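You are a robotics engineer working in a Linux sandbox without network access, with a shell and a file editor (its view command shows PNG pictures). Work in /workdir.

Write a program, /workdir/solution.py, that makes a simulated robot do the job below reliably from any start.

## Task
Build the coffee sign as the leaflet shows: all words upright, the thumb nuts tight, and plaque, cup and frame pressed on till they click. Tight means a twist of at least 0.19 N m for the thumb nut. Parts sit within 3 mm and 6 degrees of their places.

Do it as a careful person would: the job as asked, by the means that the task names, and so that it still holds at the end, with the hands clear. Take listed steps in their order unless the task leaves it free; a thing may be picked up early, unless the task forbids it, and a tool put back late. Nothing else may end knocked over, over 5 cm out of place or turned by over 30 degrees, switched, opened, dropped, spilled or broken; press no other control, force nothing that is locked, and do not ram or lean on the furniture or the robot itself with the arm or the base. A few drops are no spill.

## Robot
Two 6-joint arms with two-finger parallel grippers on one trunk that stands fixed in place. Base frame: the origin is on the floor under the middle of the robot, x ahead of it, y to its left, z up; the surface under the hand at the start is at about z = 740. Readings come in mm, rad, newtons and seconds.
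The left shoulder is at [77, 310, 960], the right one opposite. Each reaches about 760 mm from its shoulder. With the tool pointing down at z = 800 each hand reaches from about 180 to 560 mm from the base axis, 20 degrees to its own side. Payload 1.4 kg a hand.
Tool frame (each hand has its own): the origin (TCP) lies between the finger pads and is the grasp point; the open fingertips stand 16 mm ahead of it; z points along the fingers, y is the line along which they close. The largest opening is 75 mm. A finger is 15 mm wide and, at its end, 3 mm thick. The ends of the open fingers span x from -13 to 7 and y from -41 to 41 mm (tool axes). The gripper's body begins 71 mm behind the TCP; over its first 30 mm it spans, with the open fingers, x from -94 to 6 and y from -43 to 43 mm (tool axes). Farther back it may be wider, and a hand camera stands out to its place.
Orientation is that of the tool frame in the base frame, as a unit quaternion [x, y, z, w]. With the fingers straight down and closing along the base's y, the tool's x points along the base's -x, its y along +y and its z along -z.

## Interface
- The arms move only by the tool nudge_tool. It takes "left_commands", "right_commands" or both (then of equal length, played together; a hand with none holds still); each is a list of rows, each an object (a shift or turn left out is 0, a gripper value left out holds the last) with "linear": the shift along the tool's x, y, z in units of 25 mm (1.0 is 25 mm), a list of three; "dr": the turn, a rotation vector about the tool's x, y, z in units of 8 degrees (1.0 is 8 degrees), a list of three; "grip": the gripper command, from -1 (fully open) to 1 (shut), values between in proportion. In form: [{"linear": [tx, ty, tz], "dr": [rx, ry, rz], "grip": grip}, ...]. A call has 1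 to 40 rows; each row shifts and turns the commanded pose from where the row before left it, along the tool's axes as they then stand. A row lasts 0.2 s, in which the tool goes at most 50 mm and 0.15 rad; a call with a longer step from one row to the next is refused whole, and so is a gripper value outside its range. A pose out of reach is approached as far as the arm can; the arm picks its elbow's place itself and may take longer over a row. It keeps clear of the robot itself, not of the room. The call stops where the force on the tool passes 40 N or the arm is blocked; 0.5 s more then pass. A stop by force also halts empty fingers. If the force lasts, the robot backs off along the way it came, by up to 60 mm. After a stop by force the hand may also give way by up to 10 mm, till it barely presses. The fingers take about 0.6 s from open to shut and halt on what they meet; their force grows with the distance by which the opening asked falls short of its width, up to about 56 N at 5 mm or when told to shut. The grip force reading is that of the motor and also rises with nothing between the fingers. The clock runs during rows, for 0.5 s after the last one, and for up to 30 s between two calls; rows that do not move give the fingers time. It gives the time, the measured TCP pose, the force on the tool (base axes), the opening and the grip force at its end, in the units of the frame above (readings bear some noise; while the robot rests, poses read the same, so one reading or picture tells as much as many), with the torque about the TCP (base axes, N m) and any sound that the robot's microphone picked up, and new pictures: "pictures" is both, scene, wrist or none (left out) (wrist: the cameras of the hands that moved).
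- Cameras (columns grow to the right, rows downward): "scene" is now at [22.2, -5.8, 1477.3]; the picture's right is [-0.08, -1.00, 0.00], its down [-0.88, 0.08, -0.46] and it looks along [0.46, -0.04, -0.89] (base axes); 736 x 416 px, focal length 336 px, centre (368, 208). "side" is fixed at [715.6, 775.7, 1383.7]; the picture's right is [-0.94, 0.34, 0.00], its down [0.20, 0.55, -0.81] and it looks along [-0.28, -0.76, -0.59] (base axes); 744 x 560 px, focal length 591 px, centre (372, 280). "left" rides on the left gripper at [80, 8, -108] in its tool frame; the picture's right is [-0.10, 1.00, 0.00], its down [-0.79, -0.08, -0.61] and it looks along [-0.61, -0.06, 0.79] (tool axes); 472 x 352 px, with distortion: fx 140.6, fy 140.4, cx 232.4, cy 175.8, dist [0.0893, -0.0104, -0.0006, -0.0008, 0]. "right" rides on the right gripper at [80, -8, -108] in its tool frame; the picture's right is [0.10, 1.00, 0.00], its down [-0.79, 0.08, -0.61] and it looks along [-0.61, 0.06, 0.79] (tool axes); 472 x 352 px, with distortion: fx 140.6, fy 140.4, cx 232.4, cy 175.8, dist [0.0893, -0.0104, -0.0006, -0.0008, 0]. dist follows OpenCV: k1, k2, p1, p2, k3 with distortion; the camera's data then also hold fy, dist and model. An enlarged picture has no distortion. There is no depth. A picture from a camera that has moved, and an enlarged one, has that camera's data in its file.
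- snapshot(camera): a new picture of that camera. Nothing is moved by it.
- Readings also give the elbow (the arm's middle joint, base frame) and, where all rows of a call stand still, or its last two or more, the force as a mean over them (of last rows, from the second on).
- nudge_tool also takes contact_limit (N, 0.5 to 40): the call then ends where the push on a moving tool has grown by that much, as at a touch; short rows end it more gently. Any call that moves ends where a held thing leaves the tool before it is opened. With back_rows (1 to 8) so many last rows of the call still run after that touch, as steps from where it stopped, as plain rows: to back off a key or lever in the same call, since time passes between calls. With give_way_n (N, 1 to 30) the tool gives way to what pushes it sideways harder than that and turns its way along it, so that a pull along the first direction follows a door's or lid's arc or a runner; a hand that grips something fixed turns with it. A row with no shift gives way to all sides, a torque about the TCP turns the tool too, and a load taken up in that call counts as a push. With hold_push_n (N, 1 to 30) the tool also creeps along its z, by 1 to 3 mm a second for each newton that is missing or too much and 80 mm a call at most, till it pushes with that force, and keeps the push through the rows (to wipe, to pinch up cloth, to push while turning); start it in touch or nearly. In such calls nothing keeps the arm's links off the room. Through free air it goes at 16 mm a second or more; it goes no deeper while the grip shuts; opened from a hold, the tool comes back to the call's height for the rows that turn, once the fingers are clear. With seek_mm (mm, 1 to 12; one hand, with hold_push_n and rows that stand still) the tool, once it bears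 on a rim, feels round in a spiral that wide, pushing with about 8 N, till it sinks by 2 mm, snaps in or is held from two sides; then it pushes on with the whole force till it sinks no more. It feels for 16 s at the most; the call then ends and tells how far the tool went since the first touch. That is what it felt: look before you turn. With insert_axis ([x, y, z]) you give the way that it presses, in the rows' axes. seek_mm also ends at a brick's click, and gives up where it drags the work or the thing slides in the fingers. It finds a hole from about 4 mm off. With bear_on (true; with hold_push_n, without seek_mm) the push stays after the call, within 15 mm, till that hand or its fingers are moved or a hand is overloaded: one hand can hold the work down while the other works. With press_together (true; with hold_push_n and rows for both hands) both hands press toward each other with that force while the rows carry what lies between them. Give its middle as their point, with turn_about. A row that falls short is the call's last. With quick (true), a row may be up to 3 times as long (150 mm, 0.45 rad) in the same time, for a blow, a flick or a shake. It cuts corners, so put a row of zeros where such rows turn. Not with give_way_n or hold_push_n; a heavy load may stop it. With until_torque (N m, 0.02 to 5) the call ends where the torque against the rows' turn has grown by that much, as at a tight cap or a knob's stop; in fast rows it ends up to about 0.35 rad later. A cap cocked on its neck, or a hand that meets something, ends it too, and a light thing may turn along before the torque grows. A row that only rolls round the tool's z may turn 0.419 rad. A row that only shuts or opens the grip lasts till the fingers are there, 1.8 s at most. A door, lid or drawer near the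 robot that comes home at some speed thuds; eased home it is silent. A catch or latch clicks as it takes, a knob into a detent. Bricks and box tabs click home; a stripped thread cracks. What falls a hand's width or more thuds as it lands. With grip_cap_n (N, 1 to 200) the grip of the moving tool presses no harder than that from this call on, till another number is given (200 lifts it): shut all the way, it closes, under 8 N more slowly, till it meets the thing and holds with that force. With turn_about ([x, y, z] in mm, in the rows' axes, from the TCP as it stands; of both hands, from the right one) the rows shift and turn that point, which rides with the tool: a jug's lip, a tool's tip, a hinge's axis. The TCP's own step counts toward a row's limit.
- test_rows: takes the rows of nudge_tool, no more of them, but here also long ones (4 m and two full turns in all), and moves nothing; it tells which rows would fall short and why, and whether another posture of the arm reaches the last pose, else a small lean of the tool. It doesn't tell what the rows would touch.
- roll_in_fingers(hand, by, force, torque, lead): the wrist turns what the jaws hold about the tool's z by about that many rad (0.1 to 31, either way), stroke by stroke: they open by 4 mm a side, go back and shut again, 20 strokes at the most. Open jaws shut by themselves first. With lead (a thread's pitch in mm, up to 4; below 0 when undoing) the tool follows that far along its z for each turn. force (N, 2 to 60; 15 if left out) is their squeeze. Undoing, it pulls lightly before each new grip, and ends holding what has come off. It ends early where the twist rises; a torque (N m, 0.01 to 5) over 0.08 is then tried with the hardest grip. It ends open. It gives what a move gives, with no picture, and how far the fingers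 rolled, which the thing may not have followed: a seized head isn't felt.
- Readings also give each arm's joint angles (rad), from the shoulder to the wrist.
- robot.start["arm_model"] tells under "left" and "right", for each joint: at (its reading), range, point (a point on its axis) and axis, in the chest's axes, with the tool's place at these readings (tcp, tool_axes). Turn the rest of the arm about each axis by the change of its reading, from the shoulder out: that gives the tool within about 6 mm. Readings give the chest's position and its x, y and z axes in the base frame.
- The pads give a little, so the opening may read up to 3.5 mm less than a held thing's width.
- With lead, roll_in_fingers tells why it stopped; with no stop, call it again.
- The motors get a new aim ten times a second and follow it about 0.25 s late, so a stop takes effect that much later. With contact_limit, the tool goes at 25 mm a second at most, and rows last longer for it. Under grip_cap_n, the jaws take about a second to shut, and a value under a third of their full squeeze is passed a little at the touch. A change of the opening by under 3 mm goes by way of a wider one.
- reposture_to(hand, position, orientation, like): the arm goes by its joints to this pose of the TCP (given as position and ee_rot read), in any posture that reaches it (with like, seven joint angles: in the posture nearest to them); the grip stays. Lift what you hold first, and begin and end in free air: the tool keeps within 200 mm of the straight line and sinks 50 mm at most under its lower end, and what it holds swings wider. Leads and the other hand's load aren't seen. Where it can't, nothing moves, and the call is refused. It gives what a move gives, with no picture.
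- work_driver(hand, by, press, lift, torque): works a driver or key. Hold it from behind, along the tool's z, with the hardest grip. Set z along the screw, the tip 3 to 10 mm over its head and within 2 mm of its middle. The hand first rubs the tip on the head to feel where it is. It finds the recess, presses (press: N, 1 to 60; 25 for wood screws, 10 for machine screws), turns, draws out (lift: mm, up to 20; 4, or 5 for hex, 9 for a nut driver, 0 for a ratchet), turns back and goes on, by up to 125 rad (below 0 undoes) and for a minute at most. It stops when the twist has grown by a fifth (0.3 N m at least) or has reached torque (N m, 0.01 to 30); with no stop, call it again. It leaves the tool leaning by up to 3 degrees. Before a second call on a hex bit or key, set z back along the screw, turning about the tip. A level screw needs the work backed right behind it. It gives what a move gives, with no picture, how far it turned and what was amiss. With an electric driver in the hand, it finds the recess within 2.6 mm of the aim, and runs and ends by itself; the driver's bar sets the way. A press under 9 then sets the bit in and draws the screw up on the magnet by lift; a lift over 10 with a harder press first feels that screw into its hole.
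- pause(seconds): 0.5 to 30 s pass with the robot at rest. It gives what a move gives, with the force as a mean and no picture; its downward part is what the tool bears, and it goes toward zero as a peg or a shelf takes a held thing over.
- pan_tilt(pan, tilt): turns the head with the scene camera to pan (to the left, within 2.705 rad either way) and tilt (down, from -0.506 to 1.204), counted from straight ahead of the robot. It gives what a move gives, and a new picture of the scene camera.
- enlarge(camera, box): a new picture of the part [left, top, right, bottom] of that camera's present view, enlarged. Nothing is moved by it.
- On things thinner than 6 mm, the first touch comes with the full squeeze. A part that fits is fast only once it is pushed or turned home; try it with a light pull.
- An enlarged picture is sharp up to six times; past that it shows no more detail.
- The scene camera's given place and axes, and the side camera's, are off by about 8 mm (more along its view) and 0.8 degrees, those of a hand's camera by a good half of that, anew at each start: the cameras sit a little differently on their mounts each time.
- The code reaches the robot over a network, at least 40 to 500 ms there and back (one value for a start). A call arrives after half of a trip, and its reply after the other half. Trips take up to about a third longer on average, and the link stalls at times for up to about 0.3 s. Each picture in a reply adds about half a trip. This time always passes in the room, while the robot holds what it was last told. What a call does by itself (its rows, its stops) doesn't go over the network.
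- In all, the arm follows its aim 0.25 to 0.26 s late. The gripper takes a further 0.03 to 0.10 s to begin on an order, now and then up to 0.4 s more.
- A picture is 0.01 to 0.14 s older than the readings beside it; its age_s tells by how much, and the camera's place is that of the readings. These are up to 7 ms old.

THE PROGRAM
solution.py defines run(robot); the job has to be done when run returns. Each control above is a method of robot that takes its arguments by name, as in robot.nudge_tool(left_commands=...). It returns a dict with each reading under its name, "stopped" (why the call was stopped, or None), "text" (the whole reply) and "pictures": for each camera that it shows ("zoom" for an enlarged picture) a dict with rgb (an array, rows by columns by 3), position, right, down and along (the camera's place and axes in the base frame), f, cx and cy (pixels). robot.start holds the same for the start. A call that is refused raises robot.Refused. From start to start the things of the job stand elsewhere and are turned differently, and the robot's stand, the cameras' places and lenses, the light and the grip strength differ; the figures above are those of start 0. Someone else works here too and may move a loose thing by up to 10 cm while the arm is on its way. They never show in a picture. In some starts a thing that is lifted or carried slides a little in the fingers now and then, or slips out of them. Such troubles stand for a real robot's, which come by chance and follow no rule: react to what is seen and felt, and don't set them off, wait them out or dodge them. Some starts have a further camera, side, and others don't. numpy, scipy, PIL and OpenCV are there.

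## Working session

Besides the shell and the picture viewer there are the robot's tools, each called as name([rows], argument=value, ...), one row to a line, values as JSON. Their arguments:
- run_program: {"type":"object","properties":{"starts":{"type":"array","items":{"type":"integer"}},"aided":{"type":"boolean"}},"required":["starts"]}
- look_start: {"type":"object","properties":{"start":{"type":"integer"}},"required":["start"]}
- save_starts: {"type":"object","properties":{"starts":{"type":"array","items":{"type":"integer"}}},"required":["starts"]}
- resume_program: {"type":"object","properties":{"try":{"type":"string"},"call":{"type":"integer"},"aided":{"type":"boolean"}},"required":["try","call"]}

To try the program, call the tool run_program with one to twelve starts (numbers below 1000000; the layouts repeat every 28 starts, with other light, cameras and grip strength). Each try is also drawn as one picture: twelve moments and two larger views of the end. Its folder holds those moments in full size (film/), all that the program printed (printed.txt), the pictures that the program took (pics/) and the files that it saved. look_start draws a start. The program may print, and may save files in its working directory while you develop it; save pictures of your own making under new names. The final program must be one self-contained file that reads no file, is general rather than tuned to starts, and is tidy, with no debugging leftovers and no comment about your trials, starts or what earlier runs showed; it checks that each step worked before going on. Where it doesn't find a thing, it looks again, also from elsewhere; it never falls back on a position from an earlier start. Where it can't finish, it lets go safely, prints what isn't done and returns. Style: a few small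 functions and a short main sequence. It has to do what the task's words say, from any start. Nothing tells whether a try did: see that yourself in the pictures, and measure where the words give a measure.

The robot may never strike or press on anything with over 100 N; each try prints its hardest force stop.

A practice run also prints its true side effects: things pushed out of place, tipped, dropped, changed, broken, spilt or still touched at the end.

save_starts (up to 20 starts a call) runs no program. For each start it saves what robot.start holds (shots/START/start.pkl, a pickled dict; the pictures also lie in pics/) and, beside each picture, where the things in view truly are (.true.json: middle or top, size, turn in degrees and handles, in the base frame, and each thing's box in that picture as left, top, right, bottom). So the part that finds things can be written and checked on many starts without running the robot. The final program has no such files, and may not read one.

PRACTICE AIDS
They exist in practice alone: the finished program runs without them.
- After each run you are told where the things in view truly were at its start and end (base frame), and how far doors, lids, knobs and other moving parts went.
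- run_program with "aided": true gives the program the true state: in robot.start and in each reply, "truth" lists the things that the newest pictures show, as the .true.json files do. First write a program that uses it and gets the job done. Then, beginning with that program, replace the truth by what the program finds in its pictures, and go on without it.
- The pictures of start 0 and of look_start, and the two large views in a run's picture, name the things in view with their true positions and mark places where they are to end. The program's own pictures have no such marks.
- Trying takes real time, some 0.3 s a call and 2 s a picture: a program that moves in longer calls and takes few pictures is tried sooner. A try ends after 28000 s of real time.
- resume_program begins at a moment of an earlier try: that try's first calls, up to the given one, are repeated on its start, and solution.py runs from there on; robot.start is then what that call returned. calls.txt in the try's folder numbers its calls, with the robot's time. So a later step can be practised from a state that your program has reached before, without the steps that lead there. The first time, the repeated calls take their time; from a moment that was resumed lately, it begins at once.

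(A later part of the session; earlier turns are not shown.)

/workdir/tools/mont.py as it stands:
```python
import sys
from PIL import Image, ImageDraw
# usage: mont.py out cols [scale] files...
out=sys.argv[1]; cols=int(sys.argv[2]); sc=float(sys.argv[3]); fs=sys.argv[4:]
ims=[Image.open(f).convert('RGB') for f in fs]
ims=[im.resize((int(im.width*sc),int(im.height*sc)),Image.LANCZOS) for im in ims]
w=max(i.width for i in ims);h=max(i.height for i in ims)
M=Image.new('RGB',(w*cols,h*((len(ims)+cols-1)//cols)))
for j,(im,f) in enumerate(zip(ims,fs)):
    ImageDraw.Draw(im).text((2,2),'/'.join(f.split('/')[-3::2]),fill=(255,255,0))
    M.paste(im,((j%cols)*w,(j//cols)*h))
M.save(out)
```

```bash
cd /workdir && cat src/g_arm.py src/h_map.py src/k_bench.py
```

```text
# ---------------------------------------------------------------- cameras and arms

class Camera(Body):
    def __init__(self, robot, name, picture, local, parent=None):
        super().__init__(local, parent=parent, name=name)
        self.robot, self.f = robot, picture["f"]
        self.centre, self.size = np.array([picture["cx"], picture["cy"]]), np.array(picture["rgb"].shape[1::-1])

    def enlarge(self, rays):
        """An enlarged view that holds these directions, each given as (right, down) per unit of depth."""
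        pixels = np.clip(self.f * np.array(rays) + self.centre, 0, self.size)
        size = self.size * max(*np.ptp(pixels, axis=0) / self.size, 1 / 6)
        low = np.clip((pixels.min(0) + pixels.max(0) - size) / 2, 0, self.size - size)
        box = [round(edge) for edge in (*low, *(low + size))]
        return View(self.robot.enlarge(camera=self.name, box=box)["pictures"]["zoom"], self)

    def view_of(self, points, margin):
        """An enlarged view that holds these points, with a margin in mm."""
        p = apply(inv(self.pose), points)
        return self.enlarge(np.vstack([(p[:, :2] + m) / np.maximum(p[:, 2:], 20) for m in (-margin, margin)]))


class Arm:
    """One arm: its readings, what pictures have told about their errors, and its moves.

    tool.pose is where the tool truly is, read is where the robot thinks it is, aim is where it was told to go.
    """

    def __init__(self, robot, hand):
        self.robot, self.hand, self.side = robot, hand, 1 if hand == "left" else -1
        self.errors = np.zeros(18)      # of the joints' zeros, the shoulder's pose and the tool's pose
        self.doubt = linalg.block_diag(np.eye(6) * (2 * DEG) ** 2, spread(9, 0.9), spread(1.5, 0.6))
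        self.play = np.eye(4)
        self.tool = Body(np.eye(4))
        self.jaws = {sign: Body(np.eye(4), parent=self.tool) for sign in FINGERS}
        self.tips, self.hull = ([Body(np.eye(4), FINGERS[sign][k], jaw) for sign, jaw in self.jaws.items()]
                                for k in (0, 1))
        self.hull += [Body(np.eye(4), PALM, self.tool), *self.tips]
        self.heard = ""
        self.take(robot.start)
        self.aim, self.held, self.grasp, self.parked = self.read, None, None, False
        picture = robot.start["pictures"][hand]
        self.camera = Camera(robot, hand, picture, inv(self.read) @ camera_pose(picture), self.tool)

    def take(self, reply):
        position, turn, self.opening, self.force, self.torque = (
            np.array(reply[f"{self.hand}_{key}"]) for key in ("position", "ee_rot", "opening", "ft_force", "ft_torque"))
        self.reply, self.read = reply, pose(position, Rotation.from_quat(turn).as_rotvec())
        self.tool.local = self.links()[-1] @ self.play
        self.heard += "".join(line for line in reply["text"].splitlines() if "heard" in line)
        for sign, jaw in self.jaws.items():
            jaw.local = pose((0, sign * self.opening / 2, 0))

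    def footing(self):
        place = pose(shoulder(self.side))
        return place @ untwist(self.errors[6:12]) @ inv(place)

    def links(self):
        """Where the joints and the tool truly are, as far as the errors are known."""
        frames = link_poses(self.side, joints_for(self.side, self.read) + self.errors[:6])
        return self.footing() @ np.array([*frames[:-1], frames[-1] @ untwist(self.errors[12:])])

    def limbs(self):
        """What else of the arm hides things from the head's camera."""
        return [Body(self.tool.pose, STALK)] + [Body(self.links()[k], shape) for k, shape in LIMBS.items()]

    def joints_at(self, targets):
        """What the joints read when the tool truly is at a pose, or at each of an array of poses."""
        tools = inv(self.footing()) @ targets @ inv(untwist(self.errors[12:]) @ self.play)
        return joints_for(self.side, tools) - self.errors[:6]

    def aim_for(self, target):
        return link_poses(self.side, self.joints_at(target))[-1]

    def forecast(self):
        """How the tool's pose depends on the errors, and its covariance."""
        *joints, tool = self.links()
        slopes = np.column_stack([*(adjoint(inv(tool) @ joint)[:, 3:] @ axis for joint, axis in zip(joints, JOINT_AXES)),
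                                  adjoint(inv(tool) @ pose(shoulder(self.side))), np.eye(6)])
        return slopes, slopes @ self.doubt @ slopes.T + spread(0.9, 0.2)

    def learn(self, covariance):
        """Improves the errors from the tool's pose as a picture has just set it."""
        seen, (slopes, expected) = self.tool.local, self.forecast()
        gain = self.doubt @ slopes.T @ inv(expected)
        self.errors = self.errors + gain @ twist(inv(self.links()[-1]) @ seen)
        self.doubt = self.doubt - gain @ (expected - covariance) @ gain.T
        self.play = inv(self.links()[-1]) @ seen

    def send(self, rows, **options):
        """Plays rows; tells whether they ran to their end."""
        for first in range(0, len(rows), 40):
            self.take(self.robot.nudge_tool(**{self.hand + "_commands": rows[first:first + 40]}, **options))
            if self.reply["stopped"]:
                note("STOP", self.reply["stopped"])  #DEV
                self.aim = self.read
                return False
        return True

    def follow(self, aims, **options):
        steps = [twist(inv(a) @ b) for a, b in itertools.pairwise([self.aim, *aims])]
        self.aim, self.parked = aims[-1], False
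        return self.send([{"linear": (s[:3] / 25).tolist(), "dr": (s[3:] / (8 * DEG)).tolist()} for s in steps],
                         **options)

    def glide(self, target, pace=10.0, **options):
        """Moves the tool along a straight line, by pace mm a row."""
        way = twist(inv(self.aim) @ self.aim_for(target))
        count = int(max(length(way[:3]) / pace, length(way[3:]) / 0.1)) + 1
        return self.follow([self.aim @ untwist(way * (k + 1) / count) for k in range(count)], **options)

    def route(self, corners):
        """Aims, one for each row, that lead straight through these sets of joint angles."""
        aims = []
        for a, b in itertools.pairwise(corners):
            rough = [link_poses(self.side, joints)[-1] for joints in np.linspace(a, b, 6)]
            steps = np.array([twist(inv(p) @ q) for p, q in itertools.pairwise(rough)])
            count = int(5 * max(length(steps[:, :3]).max() / 36, length(steps[:, 3:]).max() / 0.13)) + 1
            aims += [link_poses(self.side, joints)[-1] for joints in np.linspace(a, b, count + 1)[1:]]
        return aims

    def trim(self, share):
        """Makes later moves allow for a share of what the tool now misses its aim by."""
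        self.aim = self.aim @ untwist(share * twist(inv(self.aim) @ self.read))

    def settle(self, target, tolerance=0.4):
        """Brings the tool to a target in free air, against the friction of the joints."""
        for _ in range(8):
            self.glide(target)
            miss = twist(inv(self.tool.pose) @ target)
            off = (self.tool.pose - target)[:3, 3] * (1, 1, 0.5)
            if length(off) < tolerance and length(miss[3:]) < 0.8 * tolerance * DEG:
                break
            self.trim(0.55 if length(off) < 2.5 else 0.8)

    def open_to(self, width):
        self.send([{"grip": float(np.clip(1 - width / 37.5, -1, 1))}])


# ---------------------------------------------------------------- the table from above

CELL, MAP_CORNER, MAP_SIZE = 2.0, np.array([0.0, -800.0]), (480, 800)
HOVER = 48.0        # a height over the table that clears all of the kit


def cells(points):
    """The index, into a map of the table, of the cells under some points."""
    index = np.clip(((points[..., :2] - MAP_CORNER) / CELL).round().astype(int), 0, np.subtract(MAP_SIZE, 1))
    return index[..., 0], index[..., 1]


def stamp(grid, points, value):
    """Sets the cells within the convex hull of some points."""
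    rows, columns = cells(points)
    cv2.fillConvexPoly(grid, cv2.convexHull(np.int32([columns, rows]).T.copy()), float(value))


def grown(grid, margin):
    size = 2 * round(margin / CELL) + 1
    return cv2.dilate(grid, cv2.getStructuringElement(cv2.MORPH_ELLIPSE, (size, size)))


def headroom(heights, poses, points):
    """For each of an array of poses, how far points that ride on it stay above a map of heights."""
    places = points @ np.swapaxes(poses[..., :3, :3], -1, -2) + poses[..., None, :3, 3]
    return (places[..., 2] - heights[cells(places)]).min(-1)


# ---------------------------------------------------------------- keeping track of things

WIDE = [(-1.25, -1.2), (1.25, 0.66)]       # the part of a hand camera's view that shows the table
SURE, SEEN = 0.68, 0.45     # shares of a thing's edges that a picture has to confirm


class Bench:
    """The arms, the things on the table, and where they are."""

    def __init__(self, robot):
        self.robot, self.arms = robot, [Arm(robot, "left"), Arm(robot, "right")]
        self.things, self.board, self.head = [], None, None
        self.fixtures = np.full(MAP_SIZE, TABLE, np.float32)    # heights of what is not part of the kit
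        self.tabletop = np.zeros(MAP_SIZE, bool)

    def heights(self, without=None):
        grid = np.full(MAP_SIZE, TABLE, np.float32)
        solids = [apply(thing.pose, corners) for thing in self.things for corners in thing.shape.solids
                  if thing is not without]
        for corners in sorted(solids, key=lambda c: c[:, 2].max()):
            stamp(grid, corners, corners[:, 2].max())
        return np.maximum(grid, self.fixtures)

    def travel(self, arm, target):
        """Takes a hand to a pose, drawn in and lifted as far as it takes to clear everything on the way."""
        arm.play, arm.aim = np.eye(4), arm.read
        heights, points = grown(self.heights(without=arm.held), 16), hand_points(arm.opening)
        if arm.held:
            points = np.r_[points, apply(arm.held.local, arm.held.shape.points[::4])]
        start, end = joints_for(arm.side, arm.aim), arm.joints_at(target)
        routes = []
        for draw in np.arange(0.05, 0.8, 0.1):
            over = np.clip([start, end] + draw * np.array([0, -1, 0.4, 0.6, 0, 0]), *(JOINT_RANGES + (0.02, -0.02)).T)
            room = headroom(heights, np.array(arm.route(np.linspace(*over, 12))), points).min()
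            routes.append((room, over))
            if room > 40:
                break
        if not arm.follow(arm.route([start, *max(routes, key=lambda route: route[0])[1], end])):
            raise Failure(f"the {arm.hand} arm was stopped on its way")

    def park(self, arm):
        if not arm.parked:
            self.travel(arm, flat(135, 505 * arm.side, 70 * DEG * arm.side, 990) @ FINGERS_DOWN)
            arm.parked = True

    def visit(self, arm, target):
        """Takes a hand to a pose with the other one out of the way."""
        self.park(self.arms[arm is self.arms[0]])
        self.travel(arm, target)

    def look(self, arm, doubts=(), close_up=None, from_above=None):
        """Fits the hand and all things to a picture from the hand.

        doubts holds the covariances of things that may be off; of the points close_up the hand takes a further
        picture, and the head of the points from_above.
        """
        views, screens, doubt = [arm.camera.enlarge(WIDE)], arm.hull, arm.forecast()[1]
        free = {thing: sliding(0.5, 0.5) for thing in self.things if thing.parent is None}
        if close_up is not None:
            views.append(arm.camera.view_of(close_up, 12))
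        if from_above is not None:
            views.append(self.head.view_of(from_above, 25))
            views[-1].screens, free[self.head] = arm.limbs(), spread(0.3, 0.05)
        before = arm.tool.pose  #DEV
        if np.trace(doubt[:3, :3]) > 12:
            for share in (1, 0.3):
                search(views[0], self.things, arm.tool, share * doubt, screens)
        free |= {**dict(doubts), arm.tool: doubt}
        fit = Fit(views, self.things, free, screens, reach=7)
        if any(fit.support(thing) < SURE for thing in doubts):
            note("  poor", shot(fit, views, "look"), [fit.support(thing) for thing in doubts])  #DEV
            fit = self.fit_anew(fit, views, free, doubts, screens)
        if all(fit.support(thing) > SEEN for thing in doubts):
            arm.learn(fit.covariance(arm.tool))
        note(" look", arm.hand, shot(fit, views, "look"), tw(inv(before) @ arm.tool.pose), " ".join(f"{t.name}:{fit.support(t):.2f}" for t in self.things if fit.extent(t) > 80 and (fit.support(t) < 0.6 or t in dict(doubts))))  #DEV
        for thing in doubts:
            if fit.support(thing) < SEEN:
                raise Failure(f"the {thing.name} is not where it should be")
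        return fit

    def fit_anew(self, first, views, free, doubts, screens):
        """Searches more widely for things that a first fit left in doubt, and returns the better fit."""
        score, found = sum(map(first.support, doubts)), [body.local for body in free]
        for body, prior in zip(free, first.priors):
            body.local = prior
        for thing, doubt in doubts.items():
            search(views[0], self.things, thing, 12 * doubt, screens)
        second = Fit(views, self.things, free | {thing: 4 * doubt for thing, doubt in doubts.items()}, screens, reach=7)
        if sum(map(second.support, doubts)) > score + 0.03:
            return second
        for body, local in zip(free, found):
            body.local = local
        return first

    def calibrate(self, arm):
        """Finds where the camera sits on the hand, from the fingertips, and then how the arm's readings err."""
        x, y = self.board.pose[:2, 3]
        stands = [flat(0.3 * x + ahead, 0.3 * y + aside * arm.side, yaw * DEG * arm.side, TABLE + height) @ FINGERS_DOWN
                  for ahead, aside, yaw, height in [(220, 260, 0, 110), (320, 200, -95, 100), (200, 30, -10, 120)]]
        views = []
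        for stand in stands:
            self.visit(arm, stand)
            views.append(arm.camera.view_of(np.vstack([apply(t.pose, t.shape.corners) for t in arm.tips]), 14))
        given, trials = arm.camera.local, []
        for view in views:
            arm.camera.local = given
            search(view, arm.tips, arm.camera, spread(4, 0.01))
            fit = Fit(views, arm.tips, {arm.camera: spread(4, 0.01)}, arm.hull, reach=4)
            trials.append((sum(map(fit.support, arm.tips)), arm.camera.local))
            note("mount", shot(fit, views, "m"), trials[-1][0], (arm.camera.local - given)[:3, 3])  #DEV
        arm.camera.local = max(trials, key=lambda trial: trial[0])[1]
        for stand in reversed(stands):
            self.visit(arm, stand)
            self.look(arm)
```

```bash
cd /workdir && cat src/m_plan.py src/p_act.py exp/base.py exp/m6.py tools/dev.py
```

```text
# ---------------------------------------------------------------- choosing hands, grips and places

SPARE_OPENING = 9.0
BLOCKED = 1000.0


def reach_costs(bench, grips, places):
    """What it costs to hold a thing at each of some places, by each arm (rows) and each grip (columns)."""
    tools = places[..., None, :, :] @ grips.poses
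    above = tools.copy()
    above[..., 2, 3] = TABLE + HOVER + 20
    room = np.stack([np.minimum(leeway(arm.joints_at(tools)), leeway(arm.joints_at(above))) for arm in bench.arms], -2)
    return np.where(room > 0.04, grips.costs + (np.maximum(0.4 - room, 0) / 0.18) ** 2, BLOCKED)


def grip_costs(bench, thing, places, grips=None):
    """As reach_costs, with more where the hand comes near other things."""
    grips, heights = grips or GRIPS[thing.shape], bench.heights(without=None if thing is bench.board else thing)
    tools, points = places[..., None, :, :] @ grips.poses, hand_points(grips.width + SPARE_OPENING)
    crowding = sum(cost * (headroom(grown(heights, margin), tools, points) < 0.3)
                   for margin, cost in ((0, BLOCKED), (2, 4), (6, 1)))
    return reach_costs(bench, grips, places) + crowding[..., None, :]


def cheapest(bench, thing, costs):
    """The arm and the number of the grip with the least cost."""
    arm, grip = np.unravel_index(costs.argmin(), costs.shape)
    if costs[arm, grip] >= BLOCKED:
        raise Failure(f"no hand can get at the {thing.name}")
    return bench.arms[arm], grip


def gaps_at(bench, thing, places, keep_clear=None):
    """How much free table a thing would have around it at each of some places."""
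    taken = np.uint8((bench.heights(without=thing) > TABLE + 1) | ~bench.tabletop)
    if keep_clear is not None:
        stamp(taken, keep_clear, 1)
    room = CELL * cv2.distanceTransform(1 - taken, cv2.DIST_L2, 3)
    return headroom(TABLE - room, places, thing.shape.points[::5] * (1, 1, 0))


def stopover(bench, thing, here, there, keep_clear=None):
    """Where best to lay a thing down, given what each grip costs here and at its goal.

    Returns the cost of the whole way, the costs of the first leg, and the place.
    """
    points = MAP_CORNER + CELL * 8 * np.argwhere(bench.tabletop[::8, ::8])
    turns = np.array([flat(0, 0, yaw) for yaw in np.arange(0, 1 if thing.shape is NUT else 360, 22.5) * DEG])
    spots = (np.array([flat(x, y, z=0) for x, y in points])[:, None] @ turns).reshape(-1, 4, 4)
    gaps = gaps_at(bench, thing, spots, keep_clear)
    free = np.random.default_rng(0).permutation(np.flatnonzero(gaps > 7))[:2500]
    if not len(free):
        return BLOCKED, here + BLOCKED, None
    spots, tightness = spots[free], (np.maximum(25 - gaps[free], 0) / 12) ** 2

    def whole_way(costs):
        onward = np.minimum((costs + there).min((1, 2)), 80 + np.minimum(costs.min(2), 40).sum(1))
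        return (here + costs).min((1, 2)) + onward + tightness

    near = np.argsort(whole_way(reach_costs(bench, GRIPS[thing.shape], spots)))[:100]
    spots, tightness = spots[near], tightness[near]
    costs = grip_costs(bench, thing, spots)
    best = whole_way(costs).argmin()
    return whole_way(costs)[best], here + costs[best], spots[best]


def best_stroke(bench, nut):
    """The arm that turns a nut best, its grip at the start of a stroke, and the stroke's angle."""
    costs = grip_costs(bench, nut, nut.pose)
    step = costs.shape[1] // 12
    worst = np.maximum.accumulate([np.roll(costs, k * step, axis=1) for k in range(8)])[1:]
    angles = np.arange(1, 8) * 30 * DEG
    totals = worst + 30 / angles[:, None, None]
    longest = totals.min((1, 2)).argmin()
    arm, grip = cheapest(bench, nut, totals[longest])
    return arm, GRIPS[NUT].poses[grip], angles[longest]


# ---------------------------------------------------------------- handling

def take_hold(bench, thing, arm, grip):
    """Looks at a thing from just above it and closes the fingers on it."""
    width = GRIPS[thing.shape].width
    note("pick", thing.name, arm.hand, tw(thing.pose)[[0, 1, 5]], grip[:2, 3], np.arcsin(grip[2, 0]) / DEG)  #DEV
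    bench.visit(arm, raised(thing.pose @ grip, HOVER))
    arm.open_to(width + SPARE_OPENING)
    bench.look(arm, {thing: sliding(2, 3)})
    for height in (20, 0):
        arm.settle(raised(thing.pose @ grip, height), 0.8)
    slide = twist(inv(arm.tool.pose) @ thing.pose @ grip) * (1, 0, 1, 0, 1, 0)
    arm.open_to(0)
    note(" gripped", float(arm.opening), arm.force, tw(untwist(slide)))  #DEV
    if not width - 4 < arm.opening < width + 1.5:
        raise Failure(f"the fingers missed the {thing.name}")
    arm.grasp = untwist(slide) @ inv(grip)


def pick_up(bench, thing, arm, grip):
    take_hold(bench, thing, arm, grip)
    arm.held, thing.parent, thing.local = thing, arm.tool, arm.grasp
    arm.glide(raised(arm.tool.pose, HOVER))


def withdraw(arm, opening):
    """Opens the fingers where they are and lifts them clear."""
    arm.open_to(opening)
    arm.trim(0.5)
    arm.glide(raised(arm.tool.pose, max(TABLE + HOVER + 22 - arm.tool.pose[2, 3], 0)))


def look_at_load(bench, arm, doubts=(), **views):
    """Looks how the held thing sits between the pads, along which it may have slid."""
    thing, axes = arm.held, adjoint(inv(arm.grasp) @ pose((0, 0, 10)))
    thing.local = arm.grasp
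    fit = bench.look(arm, {thing: axes @ spread((1.2, 0.4, 0.8), (0.4, 2.5, 0.4)) @ axes.T, **dict(doubts)}, **views)
    note("  in hand", tw(thing.local @ inv(arm.grasp)))  #DEV
    if length(apply(thing.local, thing.shape.corners) - apply(arm.grasp, thing.shape.corners)).max() > 2.5:
        arm.grasp = thing.local
    return fit


def carry(bench, thing, costs, spot):
    """Takes a thing to another place on the table."""
    arm, grip = cheapest(bench, thing, costs)
    pick_up(bench, thing, arm, GRIPS[thing.shape].poses[grip])
    note("put", thing.name, tw(spot)[[0, 1, 5]])  #DEV
    bench.visit(arm, raised(spot @ inv(thing.local), HOVER))
    look_at_load(bench, arm)
    arm.settle(raised(spot @ inv(thing.local), 6), 1.0)
    arm.glide(raised(spot @ inv(thing.local), -1.5), pace=2)
    arm.held, thing.parent, thing.local = None, None, spot
    withdraw(arm, GRIPS[thing.shape].width + SPARE_OPENING)
    bench.look(arm, {thing: sliding(2, 3)})


def fetch(bench, part, seats):
    """Gets a part into a hand, held so that it can go on one of its seats. Returns the arm and that seat."""
    for _ in range(5):
        here, there = grip_costs(bench, part, part.pose), 3 * grip_costs(bench, part, bench.board.pose @ seats)
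        direct = here + there.min(0)
        note("fetch", part.name, here.min(), there.min(), direct.min())  #DEV
        if direct.min() > here.min() + there.min() + 5:
            total, first_leg, spot = stopover(bench, part, here, there.min(0))
            note(" stopover", total)  #DEV
            if total + 5 < direct.min():
                carry(bench, part, first_leg, spot)
                continue
        arm, grip = cheapest(bench, part, direct)
        pick_up(bench, part, arm, GRIPS[part.shape].poses[grip])
        return arm, Body(seats[there[:, bench.arms.index(arm), grip].argmin()], parent=bench.board)
    raise Failure(f"the {part.name} cannot be held as its seat needs")


def line_up(bench, arm, seat, height):
    """Brings the held part exactly over its seat."""
    part = arm.held
    for _ in range(6):
        corners = apply(part.pose, part.shape.corners)
        look_at_load(bench, arm, {bench.board: sliding(1.5, 1)}, from_above=corners,
                     close_up=corners if part.shape in (NUT, CUP) else None)
        target = raised(seat.pose, height)
        miss = apply(part.pose, part.shape.corners) - apply(target, part.shape.corners)
        note(" miss", tw(inv(target) @ part.pose))  #DEV
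        if length(miss[:, :2].mean(0)) < 0.6 and length(miss[:, :2]).max() < 1.1 and abs(miss[:, 2]).max() < 2.2:
            return
        arm.settle(target @ inv(part.local))


def press_down(arm, seat, force):
    """Lowers the held part on to its seat till it bears with this force, and eases off again."""
    target = seat.pose @ inv(arm.held.local)
    for depth in range(2, 22, 3):
        if not arm.glide(raised(target, -depth), pace=1.0) or arm.force[2] > force:
            break
        note("  press", depth, tw(inv(seat.pose) @ arm.held.pose), arm.force, arm.heard)  #DEV
    note("  pressed", depth, tw(inv(seat.pose) @ arm.held.pose), arm.force, arm.heard)  #DEV
    arm.glide(raised(target, arm.tool.pose[2, 3] - target[2, 3]), pace=3.0)


class Proxy:
    real=None; n=0
    def __getattr__(s,k):
        if k.startswith('__'): raise AttributeError(k)
        f=getattr(Proxy.real,k)
        if k in('start','Refused'): return f
        def g(**kw):
            r=f(**kw); Proxy.n+=1; r.pop('truth',0); return r
        return g
class Pk(pickle.Pickler):
    def persistent_id(s,o):
        if isinstance(o,(Shape,type)):
            for k,v in NAMED().items():
                if v is o: return k
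class Up(pickle.Unpickler):
    def persistent_load(s,k): return NAMED()[k]
def NAMED(): return {**{k:v for k,v in globals().items() if isinstance(v,Shape) or (isinstance(v,type) and v.__module__==Shape.__module__)},**{f'F{s}{k}':FINGERS[s][k] for s in FINGERS for k in (0,1)}}
def checkpoint(bench,tag=''):
    for a in bench.arms: a.reply={k:v for k,v in a.reply.items() if k!='pictures'}
    with open(f'state{Proxy.n}.pkl','wb') as f: Pk(f).dump(bench)
    note('== checkpoint',Proxy.n,tag,round(time.time()-_LOG[2]),'s')
def restore(robot,run,n):
    Proxy.real=robot; Proxy.n=n
    return Up(open(f'/workdir/runs/{run}/state{n}.pkl','rb')).load()
def truth(start):
    import glob,json
    SH={'sign board':BOARD,'letter tag':TAG,'long frame rail':LONG_RAIL,'short frame rail':SHORT_RAIL,'word plaque':PLAQUE,'cup ornament':CUP,'thumb nut':NUT}
    th={}
    for f in glob.glob(f'/workdir/shots/{start%28}/pics/*.true.json'):
        for t in json.load(open(f))['things']: th[(t['name'],tuple(t['centre']))]=t
    out=[]
    for (n,c),t in sorted(th.items()):
        if n in SH:
            T=flat(c[0],c[1],(t['yaw']+(90 if n.startswith('short') else 0))*DEG)
            if n.startswith('cup'): T=T@pose((-3.8,2,0))
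            n=[w for w in ('board','tag','long','short','plaque','cup','nut') if w in n][0]
            out.append(Body(T,SH[t['name']],name=n+str(sum(b.name.startswith(n) for b in out))))
    return out
def begin(robot,start):
    Proxy.real=robot; robot=Proxy(); bench=Bench(robot); bench.things=truth(start); bench.board=[t for t in bench.things if t.shape is BOARD][0]
    g=np.zeros(MAP_SIZE,np.uint8); stamp(g,np.vstack([apply(t.pose,t.shape.corners) for t in bench.things]),1); bench.tabletop=grown(g,10)>0; bench.tabletop[300:]=0
    for a in bench.arms: bench.park(a)
    p=robot.pan_tilt(pan=0,tilt=1.03)['pictures']['scene']; bench.head=Camera(robot,'scene',p,camera_pose(p))
    views=[bench.head.enlarge([(u,-.26),(u+.8,.2)]) for u in (-.75,0)]
    Fit(views,bench.things,{bench.head:spread(8,.8)},reach=30); f=Fit(views,bench.things,{bench.head:spread(8,.8),**{b:sliding(.5,.5) for b in bench.things}},reach=5)
    note(shot(f,views,''),[round(f.support(t),2) for t in bench.things])
    for a in bench.arms[::-1]: bench.calibrate(a); note(a.errors[:6]/DEG,a.errors[6:])
    checkpoint(bench)
    return bench
def by(bench,n): return [t for t in bench.things if t.name==n][0]
def st(arm,tag,seat=None,part=None):
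    part=part or arm.held
    note(' ',tag,Proxy.n,tw(inv(seat.pose)@part.pose) if seat and part else tw(arm.tool.pose)[:3],'F',arm.force,arm.torque,float(arm.opening),extra(arm.reply))
def snap(bench,pts,m=20):
    v=bench.head.view_of(pts,m); f=Fit([v],bench.things,{},sum((a.hull for a in bench.arms),[]),reach=3); note('  scene',shot(f,[v],''))
def seats_of(x,y,yaws,z=BOARD_TOP): return np.array([flat(x,y,a*DEG,z) for a in yaws])
def install(bench,part,seats,top,force):
    arm,seat=fetch(bench,part,seats)
    bench.visit(arm,raised(seat.pose,50-seat.local[2,3])@inv(part.local))
    line_up(bench,arm,seat,top+3); arm.heard=''; press_down(arm,seat,force); st(arm,'eased',seat)
    return arm,seat
def expA(bench,s):
    tag=min([t for t in bench.things if t.shape is TAG],key=lambda t:grip_costs(bench,t,t.pose).min())
    arm,seat=install(bench,tag,seats_of(-78,19,[0]),23,7)
    arm.held,tag.parent,tag.local=None,bench.board,seat.local; withdraw(arm,62); checkpoint(bench)
    nut=min([t for t in bench.things if t.shape is NUT],key=lambda t:grip_costs(bench,t,t.pose)[0].min())
    arm,seat=install(bench,nut,seats_of(-78,57,range(0,360,30),31),6,5)
    arm.held,nut.parent,nut.local=None,bench.board,seat.local; withdraw(arm,40); checkpoint(bench)
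    arm,grip,angle=best_stroke(bench,nut); note('stroke',arm.hand,angle/DEG,np.arcsin(grip[2,0])/DEG); y0=yaw_of(nut.pose)
    at=lambda a,dz=0:flat(*nut.pose[:2,3],y0-a,nut.pose[2,3]+dz)@grip
    now=lambda:-tw(inv(at(angle/2)@inv(grip))@arm.tool.pose@inv(grip))[5]*DEG+angle/2
    bench.visit(arm,at(0,25))
    def look():
        bench.look(arm,{nut:spread((.2,.2,1.5),(.5,.5,8)),bench.board:sliding(3,3)}); z=nut.local[2,3]
        note('nut',tw(nut.local),'board',tw(bench.board.pose)[[0,1,5]]); nut.local=flat(-78,57,yaw_of(nut.local),z); checkpoint(bench)
        arm.play=np.eye(4); arm.settle(at(0,.5),.8); arm.open_to(0)
    def back():
        a=now(); arm.open_to(42); arm.trim(1); arm.follow([arm.aim_for(at(y,1)) for y in np.linspace(a,0,int(a/.13)+2)]); look()
    def fine(limit,n=99):
        out=[]; c=0
        for y in range(2,90,2):
            arm.heard=''; arm.follow([arm.aim_for(at(y*DEG,.5))]); out.append(f"{y}:{now()/DEG:.1f}/{arm.torque[2]:.2f}{arm.heard}")
            c+=arm.torque[2]>.15
            if arm.torque[2]>limit or c>=n: break
        note(' '.join(out)); return c
    look()
    for k in range(24):
        near=nut.local[2,3]<25.8
        ok=arm.follow([arm.aim_for(at(y,-2 if nut.local[2,3]>29.5 else 0)) for y in np.linspace(0,angle,int(angle/(.05 if near else .13))+2)[1:]],until_torque=0.12); note('turn',now()/DEG,arm.force,arm.torque,arm.heard)
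        back()
        if not ok and nut.local[2,3]<25.2: break
    fine(.5,8); back()
    R=bench.arms[1]; R.open_to(0)
    T=bench.board.pose@flat(105,-75,150*DEG,BOARD_TOP)@pose(turn=(0,-25*DEG,0))@FINGERS_DOWN@pose((-6.5,0,-16))
    bench.travel(R,raised(T,40)); R.settle(raised(T,3),1); R.send([{}]*8,hold_push_n=20,bear_on=True); st(R,'bear')
    checkpoint(bench)
    fine(1.6,30); back(); fine(1.6,8)
def expC(bench,s):
    board=bench.board; goal=pose((430-board.pose[0,3],0,0))@board.pose
    lane=np.vstack([apply(T,prism(rectangle(-150,150,-110,110),0)) for T in (board.pose,goal)]); g=np.zeros(MAP_SIZE,np.uint8); stamp(g,lane,1)
    for t in bench.things:
        if t is not board and g[cells(apply(t.pose,t.shape.points))].any():
            seats={PLAQUE:seats_of(-32,-62,[0]),CUP:seats_of(78,-60,[0]),NUT:seats_of(0,57,range(0,360,30),31),TAG:seats_of(0,19,[0]),LONG_RAIL:seats_of(0,-92.7,[0,180]),SHORT_RAIL:seats_of(132.7,0,[90,-90])}[t.shape]
            t0=time.time(); total,leg,spot=stopover(bench,t,grip_costs(bench,t,t.pose),3*reach_costs(bench,GRIPS[t.shape],goal@seats).min(0),lane); note('stopover',total,time.time()-t0)
            carry(bench,t,leg,spot)
    checkpoint(bench)
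    arm,k=cheapest(bench,board,grip_costs(bench,board,board.pose)+reach_costs(bench,GRIPS[BOARD],goal)); grip=GRIPS[BOARD].poses[k]
    take_hold(bench,board,arm,grip); arm.glide(goal@grip,pace=4); st(arm,'dragged')
    T=arm.tool.pose@inv(grip); board.local=flat(*T[:2,3],yaw_of(T)); arm.glide(raised(arm.tool.pose,(goal@grip-arm.tool.pose)[2,3])); withdraw(arm,20); bench.look(arm,{board:sliding(3,3)}); note(tw(goal),tw(board.pose)); checkpoint(bench)
    tag=max([t for t in bench.things if t.shape is TAG],key=lambda t:grip_costs(bench,t,t.pose).min()); P=Grips(0,[(0,0,TAG_THICK)]); goal=pose((-70,0,0))@tag.pose
    arm,k=cheapest(bench,tag,grip_costs(bench,tag,tag.pose,P)+reach_costs(bench,P,goal)); grip=P.poses[k]; note(np.arcsin(grip[2,0])/DEG)
    bench.visit(arm,raised(tag.pose@grip,40)); arm.open_to(0); bench.look(arm,{tag:sliding(2,3)}); arm.settle(raised(tag.pose@grip,2),1)
    down=(-arm.read[2,:3]).tolist(); arm.send([{}]*5,hold_push_n=4,insert_axis=down); st(arm,'press')
    arm.glide(raised(goal@grip,2),pace=3,hold_push_n=4,insert_axis=down); st(arm,'drag'); arm.trim(1); withdraw(arm,0); tag.local=goal; bench.look(arm,{tag:sliding(5,5)}); note(tw(goal),tw(tag.pose))
def run(robot):
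    s=int(os.getcwd().split('start')[-1]); {8:expA,36:expA,10:expC,19:expC}[s](begin(robot,s),s)
# ---- dev helpers
import pickle,time,os
np.set_printoptions(precision=2,suppress=True,linewidth=200,legacy='1.25')
_LOG=[None,0,time.time()]
def note(*a):
    if _LOG[0] is None: _LOG[0]=open('log.txt','a')
    print(*[round(float(x),2) if isinstance(x,(float,np.floating)) else x for x in a],file=_LOG[0],flush=True)
def tw(T):
    t=twist(T); t[3:]/=DEG; return t
def draw(fit,view,scale=2):
    im=cv2.resize(np.clip(255*(view.image/255)**.8,0,255).astype(np.uint8),None,fx=scale,fy=scale,interpolation=cv2.INTER_CUBIC)
    for t in fit.traces:
        if t.view is view:
            g,b=t.match(1.0)
            for p,bb in zip(view.project(t.points()),b):
                cv2.circle(im,tuple(np.clip(((p+.5)*scale-.5)*16,-1e6,1e6).astype(int)),14,(0,255,0) if bb>.5 else (255,0,255),-1,cv2.LINE_AA,4)
    return im
def shot(fit,views,tag):
    os.makedirs('dbg',exist_ok=True); _LOG[1]+=1
    for k,v in enumerate(views): cv2.imwrite(f'dbg/{_LOG[1]:03d}{"abcdefghijklmnop"[k]}.jpg',draw(fit,v)[...,::-1])
    if tag=='look':
        bodies=list({id(t.body):t.body for t in fit.traces}.values()); names={id(v):k for k,v in globals().items() if isinstance(v,Shape)}
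        pickle.dump(dict(views=[(np.float16(v.image),v.f,v.centre,v.camera.name,v.camera.pose,v.camera.local) for v in views],things=[(b.name,names[id(b.shape)],b.pose,b.parent.name if b.parent else None) for b in bodies]),open(f'dbg/{_LOG[1]:03d}.pkl','wb'))
    return f'#{_LOG[1]}'
def extra(reply):
    return ' | '.join(l for l in reply['text'].split('\n') if not l.startswith(('time_s','left_','right_','chest','head pan','left joints','right joints','truth')))
# ---- end dev
```

run_program(starts=[8,10], aided=true)

```text
start 8: the program crashed; ended at 145 s after 119 calls; force stops 0; side effects: none; picture: runs/014_start8/film.png
truly, at the start (base frame, mm): sign board middle [444.0, 61.0, 758.0], turned -96.0 degrees; letter tag middle [540.0, 259.0, 745.0], turned -90.0 degrees; letter tag middle [320.0, 468.0, 745.0], turned -95.0 degrees; letter tag middle [596.0, 396.0, 745.0], turned -74.0 degrees; long frame rail middle [458.0, -124.0, 747.0], turned 175.0 degrees; short frame rail middle [480.0, -231.0, 747.0], turned -95.0 degrees; long frame rail middle [496.0, -186.0, 747.0], turned 3.0 degrees; short frame rail middle [550.0, -293.0, 747.0], turned 99.0 degrees; word plaque middle [274.0, 108.0, 747.0], turned -68.0 degrees; cup ornament middle [347.0, -326.0, 747.0], turned 63.0 degrees; thumb nut middle [296.0, 278.0, 747.0], turned 26.0 degrees; thumb nut middle [360.0, 340.0, 747.0], turned -103.0 degrees; thumb nut middle [506.0, 346.0, 747.0], turned 74.0 degrees; partition wall middle [331.0, -443.0, 783.0], turned -90.0 degrees; end wall middle [386.0, -443.0, 787.0], turned -90.0 degrees; leaflet middle [727.0, 116.0, 873.0], turned -87.0 degrees
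truly, at the end (base frame, mm): sign board middle [444.0, 61.0, 758.0], turned -96.0 degrees; letter tag middle [540.0, 259.0, 745.0], turned -90.0 degrees; letter tag middle [471.0, 137.0, 759.0], turned -95.0 degrees; letter tag middle [596.0, 396.0, 745.0], turned -74.0 degrees; long frame rail middle [458.0, -124.0, 747.0], turned 175.0 degrees; short frame rail middle [480.0, -231.0, 747.0], turned -95.0 degrees; long frame rail middle [496.0, -186.0, 747.0], turned 3.0 degrees; short frame rail middle [550.0, -293.0, 747.0], turned 99.0 degrees; word plaque middle [274.0, 108.0, 747.0], turned -68.0 degrees; cup ornament middle [347.0, -326.0, 747.0], turned 63.0 degrees; thumb nut middle [523.0, 133.0, 777.0], turned 68.0 degrees; thumb nut middle [360.0, 340.0, 747.0], turned -103.0 degrees; thumb nut middle [506.0, 346.0, 747.0], turned 74.0 degrees; leaflet middle [727.0, 116.0, 873.0], turned -87.0 degrees; partition wall middle [331.0, -443.0, 783.0], turned -90.0 degrees; porch railing middle [331.0, -557.0, 767.0], turned -90.0 degrees
Traceback (most recent call last):
  File "solution.py", line 1098, in run
    s=int(os.getcwd().split('start')[-1]); {8:expA,36:expA,10:expC,19:expC}[s](begin(robot,s),s)
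                                           ~~~~~~~~~~~~~~~~~~~~~~~~~~~~~~~~~~~^^^^^^^^^^^^^^^^^^
  File "solution.py", line 1068, in expA
    look()
    ~~~~^^
  File "solution.py", line 1056, in look
    bench.look(arm,{nut:spread((.2,.2,1.5),(.5,.5,8)),bench.board:sliding(3,3)}); z=nut.local[2,3]
    ~~~~~~~~~~^^^^^^^^^^^^^^^^^^^^^^^^^^^^^^^^^^^^^^^^^^^^^^^^^^^^^^^^^^^^^^^^^^
  File "solution.py", line 765, in look
    raise Failure(f"the {thing.name} is not where it should be")
<run_path>.Failure: the nut0 is not where it should be

start 10: the program crashed; ended at 84 s after 34 calls; force stops 0; side effects: none; picture: runs/014_start10/film.png
truly, at the start (base frame, mm): sign board middle [557.0, 72.0, 758.0], turned -93.0 degrees; letter tag middle [554.0, 267.0, 745.0], turned -95.0 degrees; letter tag middle [704.0, 435.0, 745.0], turned 156.0 degrees; letter tag middle [550.0, 357.0, 745.0], turned -106.0 degrees; long frame rail middle [535.0, -114.0, 747.0], turned 8.0 degrees; short frame rail middle [334.0, -52.0, 747.0], turned -17.0 degrees; long frame rail middle [503.0, -189.0, 747.0], turned 5.0 degrees; short frame rail middle [535.0, -340.0, 747.0], turned 99.0 degrees; word plaque middle [410.0, 264.0, 747.0], turned 178.0 degrees; cup ornament middle [470.0, -243.0, 747.0], turned -179.0 degrees; thumb nut middle [341.0, 488.0, 747.0], turned -24.0 degrees; thumb nut middle [366.0, 94.0, 747.0], turned -68.0 degrees; thumb nut middle [417.0, 335.0, 747.0], turned 23.0 degrees; partition wall middle [431.0, -443.0, 783.0], turned -90.0 degrees; end wall middle [486.0, -443.0, 787.0], turned -90.0 degrees; porch railing middle [431.0, -557.0, 767.0], turned -90.0 degrees
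truly, at the end (base frame, mm): sign board middle [557.0, 72.0, 758.0], turned -93.0 degrees; letter tag middle [554.0, 267.0, 745.0], turned -95.0 degrees; letter tag middle [704.0, 435.0, 745.0], turned 156.0 degrees; letter tag middle [550.0, 357.0, 745.0], turned -106.0 degrees; long frame rail middle [535.0, -114.0, 747.0], turned 8.0 degrees; short frame rail middle [367.0, -115.0, 747.0], turned -18.0 degrees; long frame rail middle [503.0, -189.0, 747.0], turned 5.0 degrees; short frame rail middle [535.0, -340.0, 747.0], turned 99.0 degrees; word plaque middle [410.0, 264.0, 747.0], turned 178.0 degrees; cup ornament middle [470.0, -243.0, 747.0], turned -179.0 degrees; thumb nut middle [341.0, 488.0, 747.0], turned -24.0 degrees; thumb nut middle [366.0, 94.0, 747.0], turned -68.0 degrees; thumb nut middle [417.0, 335.0, 747.0], turned 23.0 degrees; partition wall middle [431.0, -443.0, 783.0], turned -90.0 degrees; end wall middle [486.0, -443.0, 787.0], turned -90.0 degrees
Traceback (most recent call last):
  File "solution.py", line 1098, in run
    s=int(os.getcwd().split('start')[-1]); {8:expA,36:expA,10:expC,19:expC}[s](begin(robot,s),s)
                                           ~~~~~~~~~~~~~~~~~~~~~~~~~~~~~~~~~~~^^^^^^^^^^^^^^^^^^
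  File "solution.py", line 1087, in expC
    carry(bench,t,leg,spot)
    ~~~~~^^^^^^^^^^^^^^^^^^
  File "solution.py", line 928, in carry
    pick_up(bench, thing, arm, GRIPS[thing.shape].poses[grip])
    ~~~~~~~^^^^^^^^^^^^^^^^^^^^^^^^^^^^^^^^^^^^^^^^^^^^^^^^^^^
  File "solution.py", line 902, in pick_up
    take_hold(bench, thing, arm, grip)
    ~~~~~~~~~^^^^^^^^^^^^^^^^^^^^^^^^^
  File "solution.py", line 890, in take_hold
    bench.look(arm, {thing: sliding(2, 3)})
    ~~~~~~~~~~^^^^^^^^^^^^^^^^^^^^^^^^^^^^^
  File "solution.py", line 765, in look
    raise Failure(f"the {thing.name} is not where it should be")
<run_path>.Failure: the short0 is not where it should be
```

```bash
cd /workdir && cat tools/lg; tools/lg 014_start8 mount | tail -42; echo; tools/lg 014_start10 mount | tail -5; ls runs/014_start8/dbg | tail -8
```

```text
#!/bin/bash
# usage: lg run [grep -v patterns]
r=$1; shift; a=(-e checkpoint); for p in "$@"; do a+=(-e "$p"); done
grep -v "${a[@]}" /workdir/runs/$r/log.txt | sed -e 's/  */ /g' -e 's/\[ /[/g' | cut -c1-700
 look left #11 [-0.07 2.06 -0.84 -0.24 0.71 -0.47] long1:0.59
 look left #12 [-1.43 0.5 -0.27 -0.4 -0.09 0.08] 
 look left #13 [-0.63 -0.79 -0.23 0.38 -0.26 0.22] 
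[0.08 0.01 0.47 0.35 -0.6 0.24] [2.91 0.42 -0.67 0. -0.01 0. -0.35 -0.08 0.02 -0. 0. -0. ]
fetch tag0 0.0 0.0 0.0
pick tag0 left [320.05 467.48 -94.63] [0. 1.] 0.0
 look left #14 [0.75 2.78 0.15 0.12 0.07 -0.2 ] tag0:0.88
 gripped 55.1 [1.8 0.6 1.3] [0.43 0. -0.23 -0. -0.17 0. ]
 look left #15 [0.38 -0.76 0.67 0.06 0.17 0.17] tag0:0.89 board0:0.78
 in hand [0.13 -0.03 -1.11 0.05 0.29 -0.06]
 miss [1.36 -2.73 11.79 -0.41 -0.12 -0.75]
 look left #16 [0.2 -0.65 0.73 -0.02 0.01 -0.01] tag0:0.88 board0:0.79
 in hand [0.18 -0.05 -1.15 0.03 0.3 -0.07]
 miss [0.08 -0.23 -1.03 -0.09 0.16 0.19]
 press 2 [0.05 0.16 -0.06 -0.09 0.16 0.19] [-4.8 1.3 2.2] 
 press 5 [0.34 -0.01 -0.95 -0.08 -0.07 0.07] [-3.9 0.5 4.1] 
 pressed 8 [0.15 -0.16 -1.45 -0.19 -0.08 0.19] [-0.5 0.9 8.1] 
 eased 58 [0.45 -0.1 -0.05 -0.08 -0.07 0.07] F [-3.5 1.7 0.9] [-0.02 -0.05 -0.01] 55.1 
fetch nut0 0.0 0.0 0.0
pick nut0 left [296.15 277.85 26.01] [0.97 0.26] 0.0
 look left #17 [-0.29 -0.98 0.71 -0. -0.21 -0.03] nut0:0.76
 gripped 24.8 [-1.2 -1.1 2.7] [0.51 -0. 0.39 -0. -0.12 0. ]
 look left #18 [-0.82 -0.38 0.93 -0.5 0.06 -0.03] board0:0.76 nut0:0.81
 in hand [0.11 -0.14 -0.21 -0.24 -0.21 0.11]
 miss [1.19 1.12 13.11 0.46 0.13 -0.33]
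 look left #19 [-0.75 0.27 1.13 -0.2 0.09 -0.08] board0:0.78 nut0:0.86
 in hand [0.21 -0.14 -0.38 -0.18 -0.08 0.04]
 miss [1.16 -0.82 0.61 -0.22 0.29 0.24]
 look left #20 [1.48 -0.62 -0.67 0.05 0.11 0.08] board0:0.80 nut0:0.85
 in hand [0.19 -0.12 -0.34 -0.09 -0.13 -0.01]
 miss [-0.59 -0.69 0.45 -0.15 0.22 0.14]
 look left #21 [-0.88 0.48 0.25 -0.02 0.1 -0.12] board0:0.78 nut0:0.85
 in hand [0.22 -0.13 -0.37 -0.14 -0.09 0.04]
 miss [0.04 0.83 -0.89 -0.09 0.12 0.13]
 look left #22 [-0.73 -0.32 -0.22 0.03 -0.03 -0.09] board0:0.81 nut0:0.86
 in hand [0.23 -0.13 -0.39 -0.15 -0.06 0.02]
 miss [0.48 -0.32 0.56 -0.22 0.16 0.23]
 pressed 2 [0.35 -1.48 4.64 -0.22 0.16 0.23] [2.7 0.7 7.1] 
 eased 115 [0.47 -1.84 6.04 -0.37 0.09 0.17] F [4.1 -0.7 0.5] [0.03 0. -0.05] 24.8 
stroke left 180.0 -10.0
 poor #23 [0.23635855045604112, 0.7851930873178818]
 look left #24 [0.29 -0.45 0.11 0.09 -0.17 -0.19] board0:0.79 nut0:0.31

[0.37 -0.01 1.12 -0.81 -2.24 -1.47] [0.11 1.88 -1.16 0. -0.02 0. -0.94 0.05 0.03 -0. 0.01 0. ]
stopover 1.02 2.0
pick short0 right [333.76 -52.72 72.75] [1. 0.] 0.0
 poor #14 [0.1000668897467888]
 look right #15 [-0.8 0.31 -0.5 0.14 0.12 0. ] short0:0.10
022.pkl
022a.jpg
022b.jpg
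022c.jpg
023.pkl
023a.jpg
024.pkl
024a.jpg
```

```bash
cd /workdir && python3 tools/mont.py /tmp/m.png 2 0.7 runs/014_start8/dbg/022b.jpg runs/014_start8/dbg/022c.jpg runs/014_start8/dbg/022a.jpg runs/014_start8/dbg/024a.jpg; python3 -c "
import cv2; print(cv2.imread('/tmp/m.png').shape)"
```

```text
(1164, 2060, 3)
```

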